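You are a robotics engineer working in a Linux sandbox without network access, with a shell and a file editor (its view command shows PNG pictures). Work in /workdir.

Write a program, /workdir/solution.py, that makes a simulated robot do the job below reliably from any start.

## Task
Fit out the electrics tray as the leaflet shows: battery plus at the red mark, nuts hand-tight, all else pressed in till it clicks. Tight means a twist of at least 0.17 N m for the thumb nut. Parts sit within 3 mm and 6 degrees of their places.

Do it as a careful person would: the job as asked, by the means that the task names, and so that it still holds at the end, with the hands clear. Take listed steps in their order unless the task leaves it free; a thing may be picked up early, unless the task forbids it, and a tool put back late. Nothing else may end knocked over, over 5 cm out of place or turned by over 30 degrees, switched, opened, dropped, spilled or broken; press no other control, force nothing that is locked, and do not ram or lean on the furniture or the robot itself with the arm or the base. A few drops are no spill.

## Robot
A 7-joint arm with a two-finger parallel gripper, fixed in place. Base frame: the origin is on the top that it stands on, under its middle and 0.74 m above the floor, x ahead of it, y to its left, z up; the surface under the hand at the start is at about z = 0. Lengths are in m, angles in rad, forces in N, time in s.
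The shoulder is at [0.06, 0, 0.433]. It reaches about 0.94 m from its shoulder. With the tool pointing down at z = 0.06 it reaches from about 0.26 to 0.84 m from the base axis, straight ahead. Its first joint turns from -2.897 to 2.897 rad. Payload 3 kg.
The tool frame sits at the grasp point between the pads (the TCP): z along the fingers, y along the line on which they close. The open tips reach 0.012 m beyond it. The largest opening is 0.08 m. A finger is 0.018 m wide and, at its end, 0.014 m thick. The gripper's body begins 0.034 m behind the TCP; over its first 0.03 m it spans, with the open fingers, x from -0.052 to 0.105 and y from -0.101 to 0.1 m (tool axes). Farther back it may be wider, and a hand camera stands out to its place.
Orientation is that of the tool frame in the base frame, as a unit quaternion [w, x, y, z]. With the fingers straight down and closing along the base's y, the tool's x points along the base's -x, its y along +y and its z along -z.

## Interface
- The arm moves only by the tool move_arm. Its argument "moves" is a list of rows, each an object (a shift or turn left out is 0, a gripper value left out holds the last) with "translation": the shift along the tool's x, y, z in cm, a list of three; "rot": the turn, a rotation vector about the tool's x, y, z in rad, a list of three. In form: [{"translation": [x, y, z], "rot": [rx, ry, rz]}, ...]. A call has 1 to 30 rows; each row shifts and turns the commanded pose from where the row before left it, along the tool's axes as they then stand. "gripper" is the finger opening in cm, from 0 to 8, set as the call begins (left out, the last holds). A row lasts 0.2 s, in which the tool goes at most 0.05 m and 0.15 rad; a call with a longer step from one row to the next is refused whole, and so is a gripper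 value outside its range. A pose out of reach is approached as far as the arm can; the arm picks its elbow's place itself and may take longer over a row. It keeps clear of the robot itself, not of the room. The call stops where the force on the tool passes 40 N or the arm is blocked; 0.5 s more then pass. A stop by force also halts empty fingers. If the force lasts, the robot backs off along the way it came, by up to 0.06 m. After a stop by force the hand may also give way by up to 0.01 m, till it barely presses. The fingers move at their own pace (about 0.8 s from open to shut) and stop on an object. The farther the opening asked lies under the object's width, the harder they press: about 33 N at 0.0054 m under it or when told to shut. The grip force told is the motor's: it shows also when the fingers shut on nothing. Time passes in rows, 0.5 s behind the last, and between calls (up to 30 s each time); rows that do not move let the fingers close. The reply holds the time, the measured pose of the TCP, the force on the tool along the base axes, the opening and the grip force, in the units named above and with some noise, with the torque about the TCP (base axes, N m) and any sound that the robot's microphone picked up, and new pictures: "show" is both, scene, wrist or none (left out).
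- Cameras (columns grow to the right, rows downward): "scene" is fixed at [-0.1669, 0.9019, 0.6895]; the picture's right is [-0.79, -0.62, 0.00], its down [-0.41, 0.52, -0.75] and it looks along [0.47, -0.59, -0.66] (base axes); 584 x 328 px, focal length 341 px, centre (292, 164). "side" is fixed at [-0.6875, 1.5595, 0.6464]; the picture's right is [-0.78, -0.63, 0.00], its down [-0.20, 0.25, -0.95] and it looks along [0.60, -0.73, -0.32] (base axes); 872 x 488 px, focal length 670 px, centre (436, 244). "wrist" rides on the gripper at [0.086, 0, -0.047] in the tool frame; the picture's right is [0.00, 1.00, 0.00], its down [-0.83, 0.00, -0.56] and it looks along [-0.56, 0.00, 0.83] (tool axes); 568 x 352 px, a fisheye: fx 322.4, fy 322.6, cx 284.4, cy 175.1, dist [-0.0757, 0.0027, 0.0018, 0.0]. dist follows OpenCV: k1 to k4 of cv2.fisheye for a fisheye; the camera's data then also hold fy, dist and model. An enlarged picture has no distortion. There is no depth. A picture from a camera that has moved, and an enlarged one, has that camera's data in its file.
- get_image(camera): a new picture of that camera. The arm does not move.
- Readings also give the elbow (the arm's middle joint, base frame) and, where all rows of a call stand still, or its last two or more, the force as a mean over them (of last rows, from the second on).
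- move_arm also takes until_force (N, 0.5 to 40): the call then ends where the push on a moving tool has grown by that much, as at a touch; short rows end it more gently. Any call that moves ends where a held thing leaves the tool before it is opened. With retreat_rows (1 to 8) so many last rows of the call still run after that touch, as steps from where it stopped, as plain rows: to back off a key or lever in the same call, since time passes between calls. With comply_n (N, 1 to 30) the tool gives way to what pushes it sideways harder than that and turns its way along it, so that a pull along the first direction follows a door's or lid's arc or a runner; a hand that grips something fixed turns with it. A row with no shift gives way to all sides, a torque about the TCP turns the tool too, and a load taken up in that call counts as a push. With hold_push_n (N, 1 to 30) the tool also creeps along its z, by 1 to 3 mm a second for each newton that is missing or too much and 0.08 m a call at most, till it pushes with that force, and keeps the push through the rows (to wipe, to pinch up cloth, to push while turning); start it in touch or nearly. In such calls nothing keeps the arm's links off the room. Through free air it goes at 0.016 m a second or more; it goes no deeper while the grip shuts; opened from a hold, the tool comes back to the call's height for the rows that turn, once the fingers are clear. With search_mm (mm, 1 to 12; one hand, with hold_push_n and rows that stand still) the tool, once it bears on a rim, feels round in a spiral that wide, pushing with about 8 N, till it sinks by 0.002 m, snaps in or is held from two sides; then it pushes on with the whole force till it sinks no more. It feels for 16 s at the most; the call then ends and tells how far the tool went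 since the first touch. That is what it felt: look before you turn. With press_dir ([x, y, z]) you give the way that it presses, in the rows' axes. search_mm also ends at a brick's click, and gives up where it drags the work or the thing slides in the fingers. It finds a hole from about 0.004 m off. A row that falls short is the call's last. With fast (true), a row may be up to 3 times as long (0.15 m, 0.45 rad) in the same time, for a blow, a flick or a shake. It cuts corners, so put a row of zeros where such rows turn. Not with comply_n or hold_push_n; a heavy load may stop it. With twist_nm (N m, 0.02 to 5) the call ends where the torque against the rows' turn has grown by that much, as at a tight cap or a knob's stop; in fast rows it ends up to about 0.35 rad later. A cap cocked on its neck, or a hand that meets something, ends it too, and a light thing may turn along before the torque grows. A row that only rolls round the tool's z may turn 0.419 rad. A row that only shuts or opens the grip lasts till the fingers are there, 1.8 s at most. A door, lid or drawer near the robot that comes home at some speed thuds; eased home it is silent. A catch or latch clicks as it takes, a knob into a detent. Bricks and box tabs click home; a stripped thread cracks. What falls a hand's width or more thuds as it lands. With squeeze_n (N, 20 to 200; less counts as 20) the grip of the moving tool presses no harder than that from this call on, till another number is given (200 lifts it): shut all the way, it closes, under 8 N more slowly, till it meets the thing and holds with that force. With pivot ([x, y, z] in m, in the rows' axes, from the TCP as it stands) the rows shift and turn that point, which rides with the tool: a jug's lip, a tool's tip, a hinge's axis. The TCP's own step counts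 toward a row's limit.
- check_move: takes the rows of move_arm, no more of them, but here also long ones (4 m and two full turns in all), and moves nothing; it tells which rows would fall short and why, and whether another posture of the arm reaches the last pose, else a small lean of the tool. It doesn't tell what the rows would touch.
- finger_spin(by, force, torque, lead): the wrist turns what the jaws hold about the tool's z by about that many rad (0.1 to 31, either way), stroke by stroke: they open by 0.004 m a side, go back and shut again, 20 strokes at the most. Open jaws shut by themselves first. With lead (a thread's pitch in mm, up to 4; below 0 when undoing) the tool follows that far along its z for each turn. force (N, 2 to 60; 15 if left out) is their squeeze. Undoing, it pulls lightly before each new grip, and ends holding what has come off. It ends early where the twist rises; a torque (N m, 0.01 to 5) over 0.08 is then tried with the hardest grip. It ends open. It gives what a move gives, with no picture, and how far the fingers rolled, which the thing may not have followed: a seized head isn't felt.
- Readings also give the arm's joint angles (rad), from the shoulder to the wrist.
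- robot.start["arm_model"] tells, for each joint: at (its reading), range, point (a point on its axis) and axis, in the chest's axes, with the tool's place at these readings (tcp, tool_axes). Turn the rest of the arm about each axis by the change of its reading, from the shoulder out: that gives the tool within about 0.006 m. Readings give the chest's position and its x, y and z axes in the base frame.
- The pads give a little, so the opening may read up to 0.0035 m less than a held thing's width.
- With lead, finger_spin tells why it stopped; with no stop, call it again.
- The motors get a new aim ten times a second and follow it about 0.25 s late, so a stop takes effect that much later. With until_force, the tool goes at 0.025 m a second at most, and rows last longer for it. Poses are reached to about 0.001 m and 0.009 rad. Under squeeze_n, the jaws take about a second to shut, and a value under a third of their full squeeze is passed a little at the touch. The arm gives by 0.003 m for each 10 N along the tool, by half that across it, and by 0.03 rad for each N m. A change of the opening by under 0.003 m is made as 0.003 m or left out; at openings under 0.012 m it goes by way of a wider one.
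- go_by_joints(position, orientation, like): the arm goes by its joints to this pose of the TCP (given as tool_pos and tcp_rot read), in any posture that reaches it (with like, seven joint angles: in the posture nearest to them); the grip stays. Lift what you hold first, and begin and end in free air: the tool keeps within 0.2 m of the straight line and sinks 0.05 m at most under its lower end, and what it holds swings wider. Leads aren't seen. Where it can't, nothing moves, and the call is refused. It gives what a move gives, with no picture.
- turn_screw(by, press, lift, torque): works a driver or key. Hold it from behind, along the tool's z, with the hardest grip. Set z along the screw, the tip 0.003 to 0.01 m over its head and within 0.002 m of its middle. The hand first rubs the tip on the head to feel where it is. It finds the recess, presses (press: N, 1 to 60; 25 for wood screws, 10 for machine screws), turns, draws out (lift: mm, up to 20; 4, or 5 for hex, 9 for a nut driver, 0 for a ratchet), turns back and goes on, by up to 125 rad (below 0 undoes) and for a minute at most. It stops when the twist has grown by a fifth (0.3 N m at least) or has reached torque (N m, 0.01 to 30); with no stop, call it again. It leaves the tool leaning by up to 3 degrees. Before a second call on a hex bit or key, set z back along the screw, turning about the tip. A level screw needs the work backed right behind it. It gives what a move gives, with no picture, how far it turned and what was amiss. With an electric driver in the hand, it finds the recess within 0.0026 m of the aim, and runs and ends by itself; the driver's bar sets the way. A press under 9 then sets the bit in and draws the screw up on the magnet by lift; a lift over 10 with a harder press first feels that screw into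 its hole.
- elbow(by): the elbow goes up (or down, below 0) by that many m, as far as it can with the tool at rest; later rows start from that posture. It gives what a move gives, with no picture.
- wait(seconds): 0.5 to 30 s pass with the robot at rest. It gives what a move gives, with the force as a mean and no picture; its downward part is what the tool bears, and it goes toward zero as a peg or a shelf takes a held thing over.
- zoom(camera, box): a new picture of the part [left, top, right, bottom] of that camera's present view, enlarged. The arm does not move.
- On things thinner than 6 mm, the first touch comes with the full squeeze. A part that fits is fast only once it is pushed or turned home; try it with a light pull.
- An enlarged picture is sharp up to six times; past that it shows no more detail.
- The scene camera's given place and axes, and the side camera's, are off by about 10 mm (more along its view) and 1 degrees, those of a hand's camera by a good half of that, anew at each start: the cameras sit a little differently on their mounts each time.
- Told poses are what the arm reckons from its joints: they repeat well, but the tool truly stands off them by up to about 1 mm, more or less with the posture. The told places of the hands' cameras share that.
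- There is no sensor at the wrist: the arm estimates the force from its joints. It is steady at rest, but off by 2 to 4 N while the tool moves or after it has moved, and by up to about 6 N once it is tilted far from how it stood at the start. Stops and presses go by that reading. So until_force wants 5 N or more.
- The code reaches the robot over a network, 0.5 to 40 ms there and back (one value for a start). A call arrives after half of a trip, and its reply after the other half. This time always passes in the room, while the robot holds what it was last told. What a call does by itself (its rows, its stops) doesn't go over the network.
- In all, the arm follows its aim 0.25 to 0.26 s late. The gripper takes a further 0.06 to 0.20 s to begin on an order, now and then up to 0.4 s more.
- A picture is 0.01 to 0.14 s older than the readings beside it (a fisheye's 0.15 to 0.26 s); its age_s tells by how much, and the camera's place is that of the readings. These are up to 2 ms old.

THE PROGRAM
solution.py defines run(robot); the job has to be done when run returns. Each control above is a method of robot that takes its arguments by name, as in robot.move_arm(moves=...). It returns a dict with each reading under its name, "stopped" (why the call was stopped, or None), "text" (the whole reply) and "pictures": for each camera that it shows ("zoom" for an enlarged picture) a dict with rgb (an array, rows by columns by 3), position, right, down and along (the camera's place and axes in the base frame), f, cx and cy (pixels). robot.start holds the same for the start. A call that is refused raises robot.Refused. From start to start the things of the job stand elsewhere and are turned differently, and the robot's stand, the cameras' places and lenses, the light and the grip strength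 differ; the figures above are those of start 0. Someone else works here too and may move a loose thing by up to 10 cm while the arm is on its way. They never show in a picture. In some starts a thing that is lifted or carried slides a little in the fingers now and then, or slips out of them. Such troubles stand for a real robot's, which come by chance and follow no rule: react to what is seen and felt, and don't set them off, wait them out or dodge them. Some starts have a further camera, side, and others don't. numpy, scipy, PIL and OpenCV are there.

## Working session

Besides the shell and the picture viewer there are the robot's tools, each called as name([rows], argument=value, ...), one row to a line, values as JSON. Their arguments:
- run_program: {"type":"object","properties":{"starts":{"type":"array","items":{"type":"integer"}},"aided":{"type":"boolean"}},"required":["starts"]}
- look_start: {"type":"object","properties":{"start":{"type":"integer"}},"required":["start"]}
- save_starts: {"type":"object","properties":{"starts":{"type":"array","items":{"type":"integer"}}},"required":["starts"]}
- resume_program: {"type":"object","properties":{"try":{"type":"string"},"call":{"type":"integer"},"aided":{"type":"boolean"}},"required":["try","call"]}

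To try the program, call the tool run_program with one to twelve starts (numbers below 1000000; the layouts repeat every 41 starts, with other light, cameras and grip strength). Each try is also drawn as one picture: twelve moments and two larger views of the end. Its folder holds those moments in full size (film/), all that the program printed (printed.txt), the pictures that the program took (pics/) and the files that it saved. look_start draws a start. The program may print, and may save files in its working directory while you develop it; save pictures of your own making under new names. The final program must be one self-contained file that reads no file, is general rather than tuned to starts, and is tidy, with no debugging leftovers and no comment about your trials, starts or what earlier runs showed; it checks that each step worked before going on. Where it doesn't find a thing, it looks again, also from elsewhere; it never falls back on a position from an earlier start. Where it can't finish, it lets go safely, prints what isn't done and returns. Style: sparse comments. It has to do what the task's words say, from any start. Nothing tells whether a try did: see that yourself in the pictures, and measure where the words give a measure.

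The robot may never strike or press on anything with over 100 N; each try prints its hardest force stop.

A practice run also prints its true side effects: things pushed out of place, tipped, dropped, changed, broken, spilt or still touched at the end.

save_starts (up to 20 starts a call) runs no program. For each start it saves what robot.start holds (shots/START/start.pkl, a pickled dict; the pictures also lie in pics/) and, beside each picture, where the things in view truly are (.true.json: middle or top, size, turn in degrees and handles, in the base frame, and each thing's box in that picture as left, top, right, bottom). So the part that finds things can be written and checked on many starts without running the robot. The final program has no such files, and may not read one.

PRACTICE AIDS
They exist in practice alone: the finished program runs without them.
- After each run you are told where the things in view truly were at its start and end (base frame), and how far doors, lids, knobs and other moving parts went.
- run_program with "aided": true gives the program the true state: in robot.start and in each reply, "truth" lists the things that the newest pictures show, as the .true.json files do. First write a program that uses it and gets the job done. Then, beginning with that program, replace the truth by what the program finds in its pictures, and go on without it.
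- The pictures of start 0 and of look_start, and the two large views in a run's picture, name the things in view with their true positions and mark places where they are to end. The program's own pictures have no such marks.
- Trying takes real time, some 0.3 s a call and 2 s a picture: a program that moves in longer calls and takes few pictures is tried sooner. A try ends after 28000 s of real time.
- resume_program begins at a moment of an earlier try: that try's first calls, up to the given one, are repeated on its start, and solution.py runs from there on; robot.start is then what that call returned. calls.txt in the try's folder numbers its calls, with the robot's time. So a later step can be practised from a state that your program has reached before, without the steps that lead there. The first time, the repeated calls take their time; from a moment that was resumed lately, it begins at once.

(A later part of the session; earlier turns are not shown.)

```bash
cd /workdir; cat src/00* src/10_geometry.py src/20_arm.py
```

```text
"""Fits out the electrics tray.

Lengths are in mm. Places are in the board's frame: its origin is on the table
under the middle of the tray, X runs to the right and Y towards the leaflet.
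A part's origin is the middle of its foot, with z up as it is fitted.
"""
import itertools

import cv2
import numpy as np
from scipy.sparse.csgraph import dijkstra
from scipy.spatial.transform import Rotation

PI = np.pi
EYE = np.eye(3)
UP = EYE[2]
DOWN = np.diag([-1.0, 1.0, -1.0])
CORNERS = np.array(list(itertools.product((-1.0, 1.0), repeat=3)))


class Trouble(Exception):
    pass


# ---------------------------------------------------------------- geometry

def rot(axis, angle):
    angle = np.asarray(angle, float)
    R = np.zeros(angle.shape + (3, 3))
    i, j = (axis + 1) % 3, (axis + 2) % 3
    R[..., axis, axis] = 1
    R[..., i, i] = R[..., j, j] = np.cos(angle)
    R[..., j, i] = np.sin(angle)
    R[..., i, j] = -np.sin(angle)
    return R


def spin(vector):
    return Rotation.from_rotvec(vector).as_matrix()


def spin_of(R):
    return Rotation.from_matrix(R).as_rotvec()


def pose(p=(0, 0, 0), R=EYE):
    p, R = np.asarray(p, float), np.asarray(R, float)
    T = np.zeros(np.broadcast_shapes(p.shape[:-1], R.shape[:-2]) + (4, 4))
    T[..., :3, :3], T[..., :3, 3], T[..., 3, 3] = R, p, 1
    return T


def inv(T):
    R = np.swapaxes(T[..., :3, :3], -1, -2)
    return pose(-(R @ T[..., :3, 3:])[..., 0], R)


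def carry(T, points):
    return np.asarray(points, float) @ np.swapaxes(T[..., :3, :3], -1, -2) + T[..., None, :3, 3]


def shifted(T, by):
    return pose(T[..., :3, 3] + by, T[..., :3, :3])


def norm(v):
    return np.sqrt((np.asarray(v) ** 2).sum(-1))


def unit(v):
    return v / np.maximum(norm(v), 1e-9)[..., None]


def angle_between(a, b):
    return np.arccos(np.clip((a * b).sum(-1), -1, 1))


def around(n):
    return np.arange(n) * 2 * PI / n


class Boxes:
    """Oriented boxes: poses T and half sizes h."""

    def __init__(self, T=(), h=()):
        self.T = np.reshape(T, (-1, 4, 4))
        self.h = np.reshape(h, (-1, 3))

    @staticmethod
    def span(x, y, z):
        lo, hi = np.transpose([x, y, z])
        return Boxes(pose((lo + hi) / 2), abs(hi - lo) / 2)

    @staticmethod
    def block(w, d, z, x=0, y=0):
        return Boxes.span((x - w / 2, x + w / 2), (y - d / 2, y + d / 2), z)

    @staticmethod
    def drum(d, z, x=0, y=0):
        T = pose((x, y, np.mean(z)), rot(2, around(8)[:4]))
        return Boxes(T, [(d / 2, d / 4.83, (z[1] - z[0]) / 2)] * 4)

    def __add__(self, other):
        return Boxes(np.r_[self.T, other.T], np.r_[self.h, other.h])

    def at(self, T):
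        return Boxes(T @ self.T, self.h)

    def corners(self):
        return carry(self.T, CORNERS * self.h[:, None]).reshape(-1, 3)

    def local(self, points):
        R, c = self.T[:, :3, :3], self.T[:, :3, 3]
        flat = np.reshape(points, (-1, 3)) @ R.transpose(1, 0, 2).reshape(3, -1)
        return flat.reshape(np.shape(points)[:-1] + c.shape) - np.einsum('nij,ni->nj', R, c)

    def distance(self, points):
        return norm(np.maximum(abs(self.local(points)) - self.h, 0))

    def near(self, point, reach):
        keep = self.distance(point) < reach
        return Boxes(self.T[keep], self.h[keep])

    def hide(self, points, eye, shrink=0.25):
        """Whether the sight line from each point to the eye passes through a box."""
        a = self.local(points)
        d = self.local(eye) - a
        d = np.where(abs(d) < 1e-9, 1e-9, d)
        h = np.maximum(self.h - shrink, 0.05)
        lo, hi = (-h - a) / d, (h - a) / d
        enter, leave = np.minimum(lo, hi).max(-1), np.maximum(lo, hi).min(-1)
        return ((enter < leave) & (leave > 0) & (enter < 1)).any(-1)


def separation(Ta, ha, Tb, hb):
    """The widest gap between pairs of boxes over their separating axes."""
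    At = Ta[:, :3, :3].transpose(0, 2, 1)
    R = At @ Tb[:, :3, :3]
    t = (At @ (Tb[:, :3, 3:] - Ta[:, :3, 3:]))[..., 0]
    A = abs(R)
    gap = np.maximum((abs(t) - ha - (A * hb[:, None]).sum(2)).max(1),
                     (abs((R * t[..., None]).sum(1)) - hb - (A * ha[..., None]).sum(1)).max(1))
    for i, j in itertools.product(range(3), repeat=2):
        a, b, c, d = (i + 1) % 3, (i + 2) % 3, (j + 1) % 3, (j + 2) % 3
        length = np.sqrt(np.maximum(1 - R[:, i, j] ** 2, 1e-12))
        g = (abs(t[:, b] * R[:, a, j] - t[:, a] * R[:, b, j])
             - ha[:, a] * A[:, b, j] - ha[:, b] * A[:, a, j] - hb[:, c] * A[:, i, d] - hb[:, d] * A[:, i, c])
        gap = np.where(length > 0.03, np.maximum(gap, g / length), gap)
    return gap


def clearance(movers, poses, obstacles, cap=12.0):
    """Gap of each moving box to the obstacles at each pose, up to cap."""
    poses = np.reshape(poses, (-1, 4, 4))
    gaps = np.full((len(poses), len(movers.h)), float(cap))
    if not gaps.size or not len(obstacles.h):
        return gaps
    for first in range(0, len(poses), 500):
        T = poses[first:first + 500, None] @ movers.T
        for m, h in enumerate(movers.h):
            centres = T[:, m, :3, 3]
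            middle = centres.mean(0)
            close = obstacles.near(middle, norm(centres - middle).max() + norm(h) + cap)
            if not len(close.h):
                continue
            k, n = np.nonzero(close.distance(centres) < norm(h) + cap)
            if len(k):
                gap = separation(T[k, m], np.tile(h, (len(k), 1)), close.T[n], close.h[n])
                np.minimum.at(gaps[:, m], first + k, gap)
    return gaps


# ---------------------------------------------------------------- the arm

TIP = 12.0
HAND = (Boxes.span((-21, 21), (-102, 102), (-70, -35))
        + Boxes.span((-31, 31), (-102, 102), (-118, -70))
        + Boxes.span((-46, 46), (-46, 46), (-165, -112))
        + Boxes.span((-54.5, -20), (-22, 22), (-87, -48.7))
        + Boxes(pose((92.5, 0, -69), rot(1, -0.598)), (13.5, 16, 12.8))
        + Boxes(pose((55, 0, -90), rot(1, -0.45)), (36, 14, 11)))


def fingers(shut, opening):
    """The room that the fingers take up between two openings; the tips come first."""
    a, b = shut / 2, opening / 2
    boxes = Boxes()
    for x, inner, outer, z in ((9, 0, 14, (-9, TIP)), (10, 2, 21, (-20, -9)), (10.5, 4, 27, (-36, -20))):
        for side in (-1, 1):
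            boxes += Boxes.span((-x, x), (side * (a + inner), side * (b + outer)), z)
    return boxes


def tool(yaw, tilt=0.0):
    """Fingers down; a positive tilt lifts the camera."""
    return rot(2, yaw) @ rot(1, tilt) @ DOWN


class Joints:
    UPPER = np.array([82.5, 0, 316])
    FORE = np.array([-82.5, 0, 384])
    WRIST = np.array([-88.0, 0, 207])

    def __init__(self, start):
        self.lo, self.hi = np.transpose(start['arm_model']['range'])
        self.shoulder = np.array(start['chest position']) * 1000 + (60, 0, 0)

    def chain(self, q):
        q = np.moveaxis(np.asarray(q, float), -1, 0)
        R3 = rot(2, q[0]) @ rot(1, q[1]) @ rot(2, q[2])
        R4 = R3 @ rot(1, q[3])
        R6 = R4 @ rot(2, q[4]) @ rot(1, q[5])
        elbow = self.shoulder + R3 @ self.UPPER
        wrist = elbow + R4 @ self.FORE
        return elbow, wrist, R4, R6, pose(wrist + R6 @ self.WRIST, R6 @ rot(2, q[6]))

    def forward(self, q):
        return self.chain(q)[-1]

    def balls(self, q):
        """Spheres round the forearm and the wrist."""
        elbow, wrist, R4, R6, _ = self.chain(q)
        centres = [elbow] + [wrist - R4[..., 2] * d for d in (300, 220, 150, 80)]
        centres += [wrist + R6 @ v for v in ((0, -45, 0), (0, 45, 0), (-88, 0, 0), (-88, 0, -35))]
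        return np.stack(centres, -2), np.array([85, 70, 68, 78, 88, 60, 60, 55, 50])

    def postures(self, T):
        """All joint settings that reach T, sampled along the last joint."""
        q7 = np.linspace(self.lo[6], self.hi[6], 360)
        R6 = T[:3, :3] @ rot(2, -q7)
        v = T[:3, 3] - R6 @ self.WRIST - self.shoulder
        a, b = norm(self.UPPER), norm(self.FORE)
        with np.errstate(invalid='ignore'):
            q4 = np.arccos(((v * v).sum(1) - a * a - b * b) / (2 * a * b))
            q4 += np.arccos(self.UPPER @ self.FORE / a / b)
            w = rot(1, -q4) @ self.UPPER + self.FORE
            v6 = np.einsum('nji,nj->ni', R6, v)
            q5 = np.arcsin(-v6[:, 1] / w[:, 0])
        q5 = np.stack([q5, np.sign(q5) * PI - q5])
        q6 = (np.arctan2(w[:, 0] * np.cos(q5), w[:, 2]) - np.arctan2(v6[:, 0], v6[:, 2]) + 2) % (2 * PI) - 2
        R3 = R6 @ rot(1, -q6) @ rot(2, -q5) @ rot(1, -q4)
        k = np.array([1, -1])[:, None, None]
        q = np.stack(np.broadcast_arrays(
            np.arctan2(k * R3[..., 1, 2], k * R3[..., 0, 2]), k * np.arccos(np.clip(R3[..., 2, 2], -1, 1)),
            np.arctan2(k * R3[..., 2, 1], -k * R3[..., 2, 0]), q4, q5, q6, q7), -1).reshape(-1, 7)
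        return q[self.slack(q) > 0.04]

    def slack(self, q):
        return np.minimum(q - self.lo, self.hi - q).min(-1)

    def strain(self, q):
        tight = np.maximum(0.25 - np.minimum(q - self.lo, self.hi - q), 0)
        return (0.3 * q[..., 2] ** 2 + (np.sin(q[..., 1]) * np.sin(q[..., 2])) ** 2 + 0.06 * q[..., 4] ** 2
                + 20 * (tight ** 2).sum(-1) + 4 * np.maximum(0.8 - q[..., 3], 0))

    def follow(self, q, T):
        """The posture that the arm slides into from q on a short straight way to T."""
        q = np.array(q, float)
        for _ in range(25):
            F = self.forward(q + np.r_[np.zeros((1, 7)), 1e-4 * np.eye(7)])
            F = np.r_[F, T[None]]
            d = np.c_[(F[1:, :3, 3] - F[0, :3, 3]) / 300, spin_of(F[1:, :3, :3] @ F[0, :3, :3].T)]
            J, error = d[:7].T / 1e-4, d[7]
            if norm(error) < 3e-4:
                return q
            step = J.T @ np.linalg.solve(J @ J.T + 1e-4 * np.eye(6), error)
            q += step * min(1, 0.2 / abs(step).max())
        return None


class Arm:
    """The robot's controls, with poses in the board's frame."""

    def __init__(self, robot):
        self.robot = robot
        self.joints = Joints(robot.start)
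        self.base = np.eye(4)
        self.sounds = []
        self.read(robot.start)
        self.aim = self.told

    def read(self, reply):
        w, x, y, z = reply['tcp_rot']
        self.told = pose(np.array(reply['tool_pos']) * 1000, Rotation.from_quat([x, y, z, w]).as_matrix())
        self.q = np.array(reply['joint angles'])
        self.width = reply['grip_width'] * 1000
        self.effort = np.array(reply['ft_force'])
        self.text = reply['text']
        self.stopped = bool(reply['stopped'])
        self.sounds += [line[6:] for line in self.text.split('\n') if line.startswith('heard:')]

    @property
    def T(self):
        return self.base @ self.told

    @property
    def goal(self):
        return self.base @ self.aim

    @property
    def force(self):
        return self.base[:3, :3] @ self.effort

    def rows(self, T, step, turn=0.14):
        move = inv(self.goal) @ T
        twist = spin_of(move[:3, :3])
        n = int(max(1, np.ceil(norm(move[:3, 3]) / step), np.ceil(norm(twist) / turn)))
        return [{'translation': (spin(-twist * i / n) @ move[:3, 3] / n / 10).tolist(),
                 'rot': (twist / n).tolist()} for i in range(n)]

    def reaches(self, T):
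        return 'fall short' not in self.robot.check_move(moves=self.rows(T, 20)[:30])['text']

    def line(self, T, step=40.0, **options):
        """Moves straight to T and tells whether it got there without a stop."""
        rows = self.rows(T, step)
        for first in range(0, len(rows), 30):
            self.read(self.robot.move_arm(moves=rows[first:first + 30], **options))
            if self.stopped or 'commanded pose' in self.text or 'fell short' in self.text:
                self.aim = self.told
                return False
        self.aim = inv(self.base) @ T
        if 'hold_push_n' in options or norm(self.aim[:3, 3] - self.told[:3, 3]) > 14:
            self.aim = self.told
            return False
        return True

    def nudge(self, by, step=40.0, **options):
        return self.line(shifted(self.goal, by), step, **options)

    def trim(self, T):
        """Takes out what the arm stands off T sideways; returns the offset that it now aims by."""
        miss = (T[:3, 3] - self.T[:3, 3]) * (1, 1, 0)
        if not 0.45 < norm(miss) < 3:
            return np.zeros(3)
        self.line(shifted(T, 0.7 * miss))
        return 0.7 * miss

    def feel(self, T, force=6.0, step=1.5):
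        """Moves to T till something is in the way; returns how far it is left short."""
        for _ in range(4):
            before = self.T[:3, 3]
            if self.line(T, step, until_force=force):
                return 0.0
            short = norm(T[:3, 3] - self.T[:3, 3])
            if short < 2.5 or norm(self.T[:3, 3] - before) < 1.2 or not self.stopped:
                break
        return short

    def grip(self, opening):
        self.read(self.robot.move_arm(moves=[{}], gripper=float(np.clip(opening, 0, 80)) / 10))

    def twirl(self, angle, torque):
        """Screws down what is between the fingers; returns how far they rolled and whether the torque was reached."""
        reply = self.robot.finger_spin(by=angle, torque=torque, lead=1)
        self.read(reply)
        self.aim = self.told
        return reply['fingers rolled'], 'the twist at the wrist rose' in self.text

    def rest(self, seconds=0.5):
        self.read(self.robot.wait(seconds=seconds))

    def swing(self, q, T=None, depth=0):
        """Goes by the joints; a refused way is taken in halves."""
        target = self.joints.forward(q) if T is None else inv(self.base) @ T
        x, y, z, w = Rotation.from_matrix(target[:3, :3]).as_quat().tolist()
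        try:
            self.read(self.robot.go_by_joints(position=(target[:3, 3] / 1000).tolist(), orientation=[w, x, y, z],
                                              like=np.asarray(q).tolist()))
        except self.robot.Refused as refusal:
            if depth > 2:
                raise Trouble('the arm found no way: %s' % refusal)
            self.swing((self.q + q) / 2, None, depth + 1)
            return self.swing(q, T, depth + 1)
        self.aim = target
        if self.stopped or norm(target[:3, 3] - self.told[:3, 3]) > 6:
            self.aim = self.told
            raise Trouble('the arm was stopped on its way')

cat: 'src/00*': No such file or directory
```

```bash
cd /workdir; cat src/30_seeing.py src/40_bench.py
```

```text
# ---------------------------------------------------------------- seeing

class Shape:
    """Sample points on the edges and faces of boxes and turned solids.

    Toned samples have the thing's own colour, the others its accent. A face counts as an edge of area / girth.
    Marks, such as lettering, tell poses apart but are too fine to fit a pose to."""
    CREASE, SMOOTH, FLAT, MARK, FACE = range(5)

    def __init__(self, step, girth=0):
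        self.step, self.girth = step, girth
        self.solids = Boxes()
        self.p, self.t, self.n1, self.n2, self.out = (np.zeros((0, 3)) for _ in range(5))
        self.kind, self.toned, self.weight, self.fillet = (np.zeros(0) for _ in range(4))

    def add(self, p, **columns):
        self.p = np.r_[self.p, p]
        for name, value in columns.items():
            old = getattr(self, name)
            setattr(self, name, np.r_[old, np.broadcast_to(value, (len(p),) + old.shape[1:])])

    def edge(self, a, b, n1, n2, out, kind, toned, weight=1.0, fillet=0.0):
        length = norm(b - a)
        n = max(1, int(round(length / self.step)))
        self.add(a + np.outer((np.arange(n) + 0.5) / n, b - a), t=unit(b - a), n1=n1, n2=n2, out=out,
                 kind=kind, toned=toned, weight=weight * length / n, fillet=fillet)

    def face(self, points, normals, area, toned):
        if self.girth:
            self.add(points, t=UP, n1=normals, n2=normals, out=normals, kind=self.FACE, toned=toned,
                     weight=area / self.girth / len(points), fillet=0)

    def spaced(self, length):
        n = max(1, int(length / self.step / 1.3))
        return ((np.arange(n) + 0.5) / n - 0.5) * length

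    def box(self, w, d, z, x=0, y=0, toned=True, weight=1.0, fillet=0.0, faces=True):
        box = Boxes.block(w, d, z, x, y)
        c, h = box.T[0, :3, 3], box.h[0] - fillet
        for k, s1, s2 in itertools.product(range(3), (-1, 1), (-1, 1)):
            n1, n2 = s1 * EYE[(k + 1) % 3], s2 * EYE[(k + 2) % 3]
            if h[k] > 0.8:
                middle, half = c + (n1 + n2) * h, EYE[k] * h
                self.edge(middle - half, middle + half, n1, n2, unit(n1 + n2), self.CREASE, toned, weight, fillet)
        for k, side in itertools.product(range(3), (-1, 1)):
            a, b = 2 * box.h[0, [(k + 1) % 3, (k + 2) % 3]]
            if faces and min(a, b) > 3:
                points = np.roll(grid([side * box.h[0, k]], self.spaced(a), self.spaced(b)), k, 1)
                self.face(c + points, side * EYE[k], a * b * weight, toned)
        self.solids += Boxes(box.T, box.h - 1.1 * fillet)
        return self

    def patch(self, w, h, centre, across=EYE[0], normal=UP, toned=True):
        u, v, c = np.array(across, float), np.cross(normal, across), np.array(centre, float)
        for out, far, side in ((u, w, v * h), (-u, w, v * h), (v, h, u * w), (-v, h, u * w)):
            self.edge(c + (out * far - side) / 2, c + (out * far + side) / 2, normal, normal, out, self.FLAT, toned)
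        return self

    def strokes(self, a, b, along, normal, count, weight):
        self.add(np.linspace(a, b, count), t=along, n1=normal, n2=normal, out=np.cross(along, normal),
                 kind=self.MARK, toned=False, weight=2 * weight / count, fillet=0)
        return self

    def circle(self, r, z, x, y, n1, n2, kind, toned, weight=1.0):
        a = around(max(12, int(2 * PI * r / self.step)))
        radial = np.c_[np.cos(a), np.sin(a), 0 * a]
        n1, n2 = (radial * n[0] + UP * n[1] for n in (n1, n2))
        self.add(radial * r + (x, y, z), t=np.cross(UP, radial), n1=n1, n2=n2,
                 out=radial if kind == self.FLAT else unit(n1 + n2), kind=kind, toned=toned,
                 weight=weight * 2 * PI * r / len(a), fillet=0)

    def ring(self, d, z, x=0, y=0, facing=1, toned=False, weight=1.0):
        self.circle(d / 2, z, x, y, (0, facing), (0, facing), self.FLAT, toned, weight)
        return self

    def turned(self, profile, x=0, y=0, toned=True):
        """A solid of revolution; the profile lists (diameter, z) from the foot up."""
        rz = np.array(profile, float) / (2, 1)
        normals = [(0, -1)] + [unit(np.array([v[1], -v[0]])) for v in np.diff(rz, axis=0)] + [(0, 1)]
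        for i, (r, z) in enumerate(rz):
            self.circle(r, z, x, y, normals[i], normals[i + 1], self.CREASE, toned)
        for (r, z0), (r1, z1) in zip(rz, rz[1:]):
            if r == r1:
                self.solids += Boxes.drum(1.84 * r, (z0, z1), x, y)
                for a in around(32):
                    n, n1, n2 = rot(2, a + np.array([0, -PI / 32, PI / 32]))[:, :, 0]
                    self.edge(n * r + (x, y, z0), n * r + (x, y, z1), n1, n2, n, self.SMOOTH, toned)
                radial = rot(2, around(10))[:, :, 0]
                for z in self.spaced(z1 - z0) + (z0 + z1) / 2:
                    self.face(radial * r + (x, y, z), radial, 2 * PI * r * (z1 - z0) / len(self.spaced(z1 - z0)), toned)
        for (r, z), facing in ((rz[0], -UP), (rz[-1], UP)):
            self.face(rot(2, around(6))[:, :, 0] * 0.7 * r + (x, y, z), facing, PI * r * r, toned)
        return self

    def seen_from(self, eye):
        """Which samples show from the eye (or from each of several), and which lie on the outline."""
        sight = eye[..., None, :] - self.p
        a, b = (sight * self.n1).sum(-1) > 0, (sight * self.n2).sum(-1) > 0
        shown = np.where(self.kind == self.SMOOTH, a != b, a | b)
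        index = np.nonzero(shown)
        eyes = np.broadcast_to(eye[..., None, :], sight.shape)[index]
        shown[index] = ~self.solids.hide(self.p[index[-1]], eyes)
        return shown, (a != b) | (self.kind == self.FLAT)


def sample(image, uv):
    uv = uv.astype(np.float32)
    flat = uv.reshape(len(uv), -1, 2)
    return cv2.remap(image, flat, None, cv2.INTER_LINEAR, borderMode=cv2.BORDER_REPLICATE).reshape(
        uv.shape[:-1] + image.shape[2:])


class View:
    """Enlarged wrist pictures from one place, joined into one pinhole picture."""

    def __init__(self, pictures, told, opening):
        first = pictures[0]
        self.told, self.opening = told, opening
        axes = Rotation.from_matrix(np.transpose([first['right'], first['down'], first['along']])).as_matrix()
        self.mount = pose(np.array(first['position']) * 1000, axes)
        self.f = min(p['f'] for p in pictures)
        frames = np.array([(np.array([[0, 0], p['rgb'].shape[1::-1]]) - (p['cx'], p['cy'])) / p['f']
                           for p in pictures]) * self.f
        corner = frames[:, 0].min(0)
        size = tuple(int(v) for v in np.round(frames[:, 1].max(0) - corner))
        self.c = -corner - 0.5
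        total, weight = np.zeros(size[::-1] + (3,), np.float32), np.zeros(size[::-1], np.float32)
        for p, frame in zip(pictures, frames):
            k = self.f / p['f']
            M = np.c_[np.eye(2) * k, frame[0] - corner + 0.5 * k - 0.5]
            ramps = [np.minimum(np.arange(n) + 1, n - np.arange(n)) for n in p['rgb'].shape[:2]]
            w = cv2.warpAffine(np.outer(*ramps).astype(np.float32), M, size)
            total += cv2.warpAffine(p['rgb'], M, size, borderMode=cv2.BORDER_REPLICATE) * w[..., None]
            weight += w
        self.valid = (weight > 0).astype(np.uint8)
        self.rgb = (total / np.maximum(weight, 1e-6)[..., None] + 0.5).astype(np.uint8)
        self.T, self.middle = self.mount, None
        self.blockers = Boxes()
        self.gains = np.ones(3, np.float32)

    @property
    def eye(self):
        return self.T[:3, 3]

    def pixel(self, points):
        """Pixels of points that are given in the camera's frame."""
        return points[..., :2] / np.maximum(points[..., 2:], 1) * self.f + self.c

    def project(self, points):
        return self.pixel(carry(inv(self.T), points))

    def holds(self, uv):
        size = np.array(self.valid.shape[::-1])
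        i = np.clip(uv, 0, size - 1).astype(int)
        return ((uv > 2) & (uv < size - 3)).all(-1) & (self.valid[i[..., 1], i[..., 0]] > 0)

    def on_level(self, uv, z):
        rays = np.c_[(np.reshape(uv, (-1, 2)) - self.c) / self.f, np.ones(np.size(uv) // 2)] @ self.T[:3, :3].T
        return self.eye + rays * ((z - self.eye[2]) / rays[:, 2])[:, None]

    def plan(self, xs, ys, z):
        """The picture laid flat on the level z, and where it is valid."""
        X, Y = np.meshgrid(xs, ys)
        uv = self.project(np.stack([X, Y, np.broadcast_to(z, X.shape)], -1))
        return sample(self.rgb, uv), self.holds(uv)


HUES = {'red': [(1, 0.55, -0.24)],
        'orange': [(1.6, -0.15, -0.55), (-1, -0.55, 0.3)],
        'yellow': [(-1.5, -1, -0.3), (1, 0, 0.15), (-3, 0, 0.55)],
        'brass': [(-0.6, -1.3, -0.5), (-2, 0, 0.75), (2, 0, 0)],
        'green': [(-0.8, -0.5, -0.25), (-1, 0, -0.08)],
        'blue': [(-0.6, 0.7, -0.22)]}


def tone(rgb, colour):
    """Above zero where a white-balanced picture has the colour."""
    if colour == 'bright':
        return np.log(rgb.max(-1) + 14)
    level = np.log(rgb + (16 if colour in HUES else 4))
    u, v = level[..., 0] - level[..., 1], level[..., 2] - level[..., 1]
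    if colour in HUES:
        return np.clip(np.min([a * u + b * v + c for a, b, c in HUES[colour]], 0), -0.35, 0.6)
    grey = np.maximum(1.6 * (0.14 - np.hypot(u, v)), -0.45)
    return grey if colour == 'grey' else np.maximum(grey, 0.6 * np.minimum(3.5 - level[..., 0], 0.5))


def belief(tones):
    return np.clip(0.5 + tones * 5, 0, 1)


class Patch:
    """The piece of a view round one thing, at a fixed number of mm to a pixel."""
    BINS = 8

    def __init__(self, view, centre, radius, colour, grain=0.3, blockers=Boxes(), accent='grey'):
        self.view = view
        self.blockers = view.blockers + blockers
        middle = carry(inv(view.T), [centre])[0]
        scale = middle[2] / view.f / grain
        scale = scale if scale < 0.9 else 1.0
        half = radius * view.f * norm(middle) / middle[2] ** 2
        size = view.rgb.shape[1::-1]
        lo = np.clip(view.pixel(middle) - half, 0, np.subtract(size, 40)).astype(int)
        hi = np.maximum(np.clip(view.pixel(middle) + half, 0, size).astype(int), lo + 40)
        rgb = view.rgb[lo[1]:hi[1], lo[0]:hi[0]] * view.gains
        rgb = cv2.GaussianBlur(cv2.resize(rgb, None, fx=scale, fy=scale, interpolation=cv2.INTER_AREA), (0, 0), 0.7)
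        self.f, self.c = view.f * scale, (view.c + 0.5 - lo) * scale - 0.5
        self.grain = middle[2] / self.f
        self.image = np.dstack([np.log(rgb + 14), tone(rgb, colour)]).astype(np.float32)
        self.beliefs = belief(np.dstack([tone(rgb, accent), self.image[..., 3]])).astype(np.float32)
        self.maps = {}

    def pixel(self, points):
        return points[..., :2] / np.maximum(points[..., 2:], 1) * self.f + self.c

    def outline(self, shape, M, index, rim):
        """Camera-frame points, outward picture normals and weights of samples; M takes the shape to the camera."""
        R = np.swapaxes(M[..., :3, :3], -1, -2)
        p, t, out = shape.p[index] @ R + M[..., None, :3, 3], shape.t[index] @ R, shape.out[index] @ R
        across = np.cross(t, unit(p))
        n = unit(across) * np.where((across * out).sum(-1) < 0, -1, 1)[..., None]
        lit = 0.35 + 0.65 * np.maximum(out @ self.view.T[2, :3], 0)
        weight = np.where(shape.kind[index] == shape.FACE, abs((out * unit(p)).sum(-1)) * lit,
                          norm(across) * np.where(rim & (shape.toned[index] > 0), 1, 0.5))
        p = p + np.where(rim[..., None], n, out) * shape.fillet[index][:, None]
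        return p, unit(n[..., :2]), weight * shape.weight[index]

    def showing(self, shape, M, faces):
        shown, rim = shape.seen_from(inv(M)[:3, 3])
        index = np.nonzero(shown & ((shape.kind == shape.FACE) == faces))[0]
        p, n, weight = self.outline(shape, M, index, rim[index])
        uv = self.pixel(p)
        keep = ((uv > 1) & (uv < np.array(self.image.shape[1::-1]) - 2)).all(-1) & self.view.holds(self.view.pixel(p))
        if len(self.blockers.h) and len(p):
            keep &= ~self.blockers.hide(carry(self.view.T, p), self.view.eye, 0.4)
        return index[keep], p[keep], n[keep], weight[keep], rim[index][keep]

    def marks(self, shape, M, reach):
        """For each edge sample that shows, the nearest good edge along its normal."""
        index, p, n, weight, rim = self.showing(shape, M, False)
        if len(index) < 2:
            return None
        span = max(1, int(round(reach / self.grain)))
        s = np.arange(-span - 2, span + 3)
        line = self.pixel(p)[:, None] + n[:, None] * s[:, None]
        along = n[:, None, ::-1] * (1, -1)
        profile = sum(sample(self.image, line + along * k) for k in (-1.5, 0, 1.5)) / 3
        slope = (profile[:, 2:] - profile[:, :-2]) / 2
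        plain, toned = norm(slope[..., :3]), -slope[..., 3]
        signed = (rim & (shape.toned[index] > 0))[:, None]
        strength = np.where(signed, np.maximum(0.4 * plain + toned, 0), plain)
        left, mid, right = strength[:, :-2], strength[:, 1:-1], strength[:, 2:]
        quality = mid ** 2 / (mid ** 2 + 0.03 ** 2) * ((mid >= left) & (mid >= right))
        best = (quality * np.sqrt(mid / mid.max(1, keepdims=True).clip(1e-6))
                * np.exp(-0.7 * (s[2:-2] / span) ** 2)).argmax(1)
        a, b, c, quality = (v[np.arange(len(p)), best] for v in (left, mid, right, quality))
        offset = s[2:-2][best] + np.clip(0.5 * (c - a) / np.maximum(2 * b - a - c, 1e-6), -0.5, 0.5)
        return dict(p=carry(inv(M), p), n=n, at=(self.pixel(p) * n).sum(1) + offset, mm=p[:, 2] / self.f,
                    offset=offset, quality=quality, weight=weight, firm=shape.kind[index] != shape.MARK, index=index)

    def evidence(self, slack):
        """Maps of edges by direction, plain and by the fall of the tone, spread over slack mm; then of colours."""
        if slack not in self.maps:
            gx, gy = (cv2.Sobel(self.image, -1, *d, scale=0.125) for d in ((1, 0), (0, 1)))
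            energy = (gx[..., :3] ** 2 + gy[..., :3] ** 2).sum(2)
            fall = gx[..., 3] ** 2 + gy[..., 3] ** 2
            plain, toned = [], []
            for a in around(2 * self.BINS):
                d = gx * np.float32(np.cos(a)) + gy * np.float32(np.sin(a))
                if a < PI - 0.01:
                    e = (d[..., :3] ** 2).sum(2)
                    plain.append((e / (energy + 1e-6)) ** 4 * e / (e + 0.04 ** 2))
                e = np.maximum(-d[..., 3], 0) ** 2
                toned.append((e / (fall + 1e-6)) ** 4 * e / (e + 0.06 ** 2))
            r = max(1, int(round(slack / self.grain * 0.6)))
            disc = cv2.getStructuringElement(cv2.MORPH_ELLIPSE, (2 * r + 1, 2 * r + 1))
            maps = np.array([cv2.GaussianBlur(cv2.dilate(cv2.GaussianBlur(m, (0, 0), 0.8), disc), (0, 0), 0.6 * r)
                             for m in plain + toned])
            plain, toned = maps[:self.BINS], maps[self.BINS:]
            plain = np.tile(plain - 0.5 * plain.mean(0), (2, 1, 1))
            colours = cv2.GaussianBlur(self.beliefs, (0, 0), 0.6 * r).transpose(2, 0, 1)
            maps = np.r_[plain - 0.15, 0.5 * plain + 0.8 * toned - 0.4 * toned.mean(0) - 0.2, 0.8 * colours - 0.35]
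            rows, columns = np.indices(maps.shape[1:])
            maps[:, ~self.view.holds((np.dstack([columns, rows]) - self.c) * self.view.f / self.f + self.view.c)] = 0
            maps[:, [0, -1]] = maps[:, :, [0, -1]] = 0
            self.maps[slack] = maps
        return self.maps[slack]

    def sweep(self, shape, poses, shifts, slack):
        """The evidence for every pose at every shift."""
        maps = self.evidence(slack)
        _, rows, columns = maps.shape
        M = inv(self.view.T) @ poses
        shown, rim = shape.seen_from(inv(M)[:, :3, 3])
        p, n, weight = self.outline(shape, M, slice(None), rim)
        toned = shape.toned > 0
        layer = np.round(np.arctan2(n[..., 1], n[..., 0]) * self.BINS / PI).astype(int) % (2 * self.BINS)
        layer = np.where(shape.kind == shape.FACE, 4 * self.BINS + toned, layer + 2 * self.BINS * (rim & toned))
        owner = np.nonzero(shown)[0]
        x, y, z = np.ascontiguousarray(p[shown].T, np.float32)
        layer, weight = (layer[shown] * rows * columns).astype(np.int32), weight[shown].astype(np.float32)
        scores = np.zeros((len(poses), len(shifts)))
        for j, (dx, dy, dz) in enumerate((shifts @ self.view.T[:3, :3]).astype(np.float32)):
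            k = np.float32(self.f) / (z + dz)
            u = np.clip((x + dx) * k + np.float32(self.c[0] + 0.5), 0, columns - 1).astype(np.int32)
            v = np.clip((y + dy) * k + np.float32(self.c[1] + 0.5), 0, rows - 1).astype(np.int32)
            scores[:, j] = np.bincount(owner, maps.take(layer + v * columns + u) * weight, len(poses))
        return scores


def align(shape, patches, place, spread, reaches, x=None):
    """Adjusts the numbers x, each expected within its spread, till the shape's edges meet the pictures'.

    place(x) gives the shape's pose in each patch's camera frame."""
    spread = np.array(spread, float)
    x = np.zeros(len(spread)) if x is None else np.array(x, float)
    for reach in reaches:
        found = [(i, patch, patch.marks(shape, M, reach)) for i, (patch, M) in enumerate(zip(patches, place(x)))]
        found = [item for item in found if item[2]]
        if not found:
            break

        def misses(x):
            M = place(x)
            return np.concatenate([((patch.pixel(carry(M[i], m['p'])) * m['n']).sum(1) - m['at']) * m['mm']
                                   for i, patch, m in found])

        trust = np.concatenate([m['quality'] * m['weight'] * m['firm'] for _, _, m in found]) / 8
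        r = misses(x)
        J = np.transpose([(misses(x + d) - r) * 1e3 for d in np.diag(spread * 1e-3)])
        step = np.zeros(len(x))
        for sigma in np.maximum(reach * np.array([1, 0.5, 0.35, 0.25]), 0.12):
            w = trust / sigma ** 2 / (1 + ((r + J @ step) / sigma) ** 2) ** 1.5
            step = np.linalg.solve(J.T * w @ J + np.eye(len(x)), -(J.T * w @ r) - x / spread)
        x = x + step * spread
    return x


def moved(T, x, centre=np.zeros(3)):
    """T shifted by x[:3] and turned by x[3:] about one of its own points."""
    R = spin(x[3:6]) @ T[:3, :3]
    return pose(T[:3, 3] + x[:3] + (T[:3, :3] - R) @ centre, R)


def fit(shape, patches, T, spread, reaches, centre=np.zeros(3)):
    cameras = inv(np.array([patch.view.T for patch in patches]))
    return moved(T, align(shape, patches, lambda x: cameras @ moved(T, x, centre), spread, reaches), centre)


def support(shape, patches, T):
    """How much of the shape the pictures confirm at this pose, and how much of it should show."""
    good = due = 0.0
    for patch in patches:
        M = inv(patch.view.T) @ T
        m = patch.marks(shape, M, 0.9)
        if m:
            good += (m['weight'] * m['quality'] / (1 + (m['offset'] * m['mm'] / 0.6) ** 4)).sum()
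            due += m['weight'].sum()
        index, p, _, weight, _ = patch.showing(shape, M, True)
        if len(index):
            beliefs = sample(patch.beliefs, patch.pixel(p)[:, None])[:, 0]
            good += weight @ np.where(shape.toned[index], beliefs[:, 1], beliefs[:, 0])
            due += weight.sum()
    return good, due


def grid(*axes):
    return np.array(list(itertools.product(*axes)), float)


def steps(reach, step):
    return np.arange(-round(reach / step), round(reach / step) + 1) * step


# ---------------------------------------------------------------- the bench

BOARD_TOP, PLATE_TOP = 9.0, 25.0
FUSE_SOCKETS = [(-108 + 20 * i, -48, 12.1, 26.1, 35) for i in range(6)]
SOCKETS = FUSE_SOCKETS + [(-100, 4, 37.2, 31.2, 40.6), (-35, 4, 37.2, 31.2, 40.6),
                          (95, -40, 29.1, 29.1, 37), (95, 58, 37.1, 21.1, 37)]
ROUND_SOCKET = (30, 4, 36, 40.5)
STUDS = [(-115, 67), (25, 67)]
STUD_TOP = 131.0
LABELS = [(x, -77, 16.5, 12.6) for x, *_ in FUSE_SOCKETS] + [(-120, 42, 22.4, 22.4)]
HOLDERS = ([(180 + 31 * i, -10, 13.8, 28, 18.2) for i in range(6)]
           + [(190, 50, 39.8, 33.8, 22.7), (255, 50, 39.8, 33.8, 22.7), (205, 115, 39.8, 23.8, 17), (300, 115, 32, 32, 17)])
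ROUND_HOLDER = (320, 50, 38, 22.7)
RESTS = [(x, 40, 5.7, 30, 15.5) for x in (-310, -220)]
RAIL = (0, 156, 719.5, 7.7, 19.4)


def walls(x, y, w, d, top, foot, thick=3.0):
    boxes = Boxes()
    for s in (-0.5, 0.5):
        boxes += Boxes.block(thick, d, (foot, top), x + s * (w - thick), y)
        boxes += Boxes.block(w, thick, (foot, top), x, y + s * (d - thick))
    return boxes


def round_wall(x, y, d, top, foot):
    R = rot(2, around(12))
    return Boxes(pose(R[:, :, 0] * (d / 2 - 1.5) + (x, y, (top + foot) / 2), R), [(1.5, d / 7.5, (top - foot) / 2)] * 12)


GROUND = (Boxes.span((-570, 600), (-355, 445), (-40, 0))
          + Boxes.span((-360, 360), (-110, 160), (-5, BOARD_TOP))
          + Boxes.block(290, 200, (0, 18)) + Boxes.block(280, 190, (0, PLATE_TOP)))
FITTINGS = sum([walls(*s, PLATE_TOP) for s in SOCKETS] + [walls(*h, BOARD_TOP) for h in HOLDERS]
               + [Boxes.block(6, 6, (PLATE_TOP, STUD_TOP), *s) for s in STUDS]
               + [Boxes.block(6, 30, (PLATE_TOP, 33), -58 + s, -48) for s in (-61, 61)]
               + [Boxes.block(w, d, (0, top), x, y) for x, y, w, d, top in RESTS + [RAIL]],
               walls(-45, 58, 122, 47, 49, PLATE_TOP)
               + round_wall(*ROUND_SOCKET, PLATE_TOP) + round_wall(*ROUND_HOLDER, BOARD_TOP))
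SOLID = GROUND + FITTINGS
ROOM = (Boxes(pose((0, 333.5, 119), rot(0, -0.524)), (213, 30, 156))
        + Boxes.span((-900, 900), (440, 600), (0, 1500)) + Boxes.span((600, 1100), (-360, 440), (0, 130)))
STAND = (Boxes.span((-260, 144), (-131, 216), (66, 98)) + Boxes.drum(190, (98, 250), 40, 0)
         + Boxes.drum(170, (250, 520), 60, 0) + Boxes.block(90, 90, (66, 1200), -170, 170))


def tray_shape(step):
    shape = Shape(step)
    for x, y, w, d, top in SOCKETS:
        shape.box(w, d, (PLATE_TOP, top), x, y)
    x, y, d, top = ROUND_SOCKET
    shape.turned([(d, PLATE_TOP), (d, top)], x, y)
    for x, y, w, d in LABELS:
        shape.patch(w, d, (x, y, PLATE_TOP))
    return shape


def bench_shape():
    shape = tray_shape(6).box(719.5, 269.3, (0, BOARD_TOP), 0, 25.2, toned=False)
    for x, y, w, d, top in HOLDERS[:-1] + RESTS + [RAIL, (0, 0, 289.7, 199.7, 17.9)]:
        shape.box(w, d, (BOARD_TOP, top), x, y, toned=False)
    return shape


TRAY, ROUGH_TRAY, BENCH = tray_shape(4), tray_shape(9), bench_shape()
TRAY_MIDDLE = np.array([-10, -10, 30.0])
TRAY_CORNERS = np.array(list(itertools.product((-140, 130), (-95, 80), [30.0])))


def white_balance(views):
    bare = np.r_[grid(range(20, 66, 4), range(-85, -35, 4), [PLATE_TOP]), grid(range(60, 130, 4), range(-10, 20, 4), [PLATE_TOP])]
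    grey = np.median([np.median(sample(view.rgb, view.project(bare)[:, None])[:, 0], 0) for view in views], 0)
    return (grey[1] / grey).astype(np.float32)


def tray_candidates(view, count=2):
    """Likely poses of the tray in a view from high above, best first."""
    grain = 4.0
    centre = view.on_level(np.array(view.rgb.shape[1::-1]) / 2, 20)[0]
    xs, ys = centre[0] + steps(700, grain), centre[1] + steps(700, grain)
    rgb, valid = view.plan(xs, ys, 30)
    image = tone(rgb.astype(np.float32), 'bright')
    image[~valid] = np.median(image[valid])
    image = cv2.GaussianBlur(image, (0, 0), 1.0)
    model = np.ones((440, 440), np.float32)
    model[120:320, 75:365] = 0
    x, y, d, _ = ROUND_SOCKET
    cv2.circle(model, (220 + x, 220 + y), 17, 1.6, 3)
    for level, thickness, marks in ((1.6, 3, SOCKETS), (1.3, -1, LABELS)):
        for x, y, w, d, *_ in marks:
            a, b = (np.round(220 + np.array([x, y]) + s * np.array([w - 2, d - 2]) / 2).astype(int) for s in (-1, 1))
            cv2.rectangle(model, tuple(a.tolist()), tuple(b.tolist()), level, thickness)
    model = cv2.GaussianBlur(model, (0, 0), grain)
    X, Y = np.meshgrid(*[steps(184, grain)] * 2)
    found = []
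    for yaw in around(120):
        uv = np.stack([X, Y], -1) @ rot(2, yaw)[:2, :2]
        mask = (abs(uv) < (157, 110)).all(-1)
        template = sample(model, uv + 220)
        template = ((template - template[mask].mean()) * mask).astype(np.float32)
        mask = mask.astype(np.float32)
        total, squares = (cv2.matchTemplate(v, mask, cv2.TM_CCORR) for v in (image, image ** 2))
        spread = np.sqrt(np.maximum(squares - total ** 2 / mask.sum(), 0.03 * mask.sum()))
        score = cv2.matchTemplate(image, template, cv2.TM_CCORR) / spread / np.linalg.norm(template)
        i, j = np.unravel_index(score.argmax(), score.shape)
        found.append((score[i, j], pose((xs[j + len(X) // 2], ys[i + len(X) // 2], 0), rot(2, yaw))))
    best = []
    for score, T in sorted(found, key=lambda item: -item[0]):
        if all(abs(T - other)[:3, :3].max() > 0.3 for _, other in best):
            best.append((score, T))
    return [T for _, T in best[:count]]


def tray_in(view, T, reach=21, blockers=Boxes()):
    """The tray's pose near T in one view, and the share of its edges that the picture confirms."""
    centre = carry(T, [TRAY_MIDDLE])[0]
    patch = Patch(view, centre, 170, 'bright', 0.5, blockers)
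    sight = unit(centre - view.eye)
    for slack, far, turn in ((3, reach, 0.06), (1.5, 3, 0.015)):
        poses = np.array([moved(T, np.r_[sight * depth, 0, 0, yaw], TRAY_MIDDLE)
                          for yaw in steps(turn, slack / 150) for depth in steps(far * 0.8, 2 * slack)])
        shifts = grid(steps(far, slack), steps(far, slack), [0])
        scores = patch.sweep(ROUGH_TRAY, poses, shifts, slack)
        i, j = np.unravel_index(scores.argmax(), scores.shape)
        T = shifted(poses[i], shifts[j])
    T = fit(TRAY, [patch], T, [8, 8, 8, 0.02, 0.02, 0.02], (2.5, 1.5, 1, 0.6), TRAY_MIDDLE)
    good, due = support(TRAY, [patch], T)
    return T, good / max(due, 300)
```

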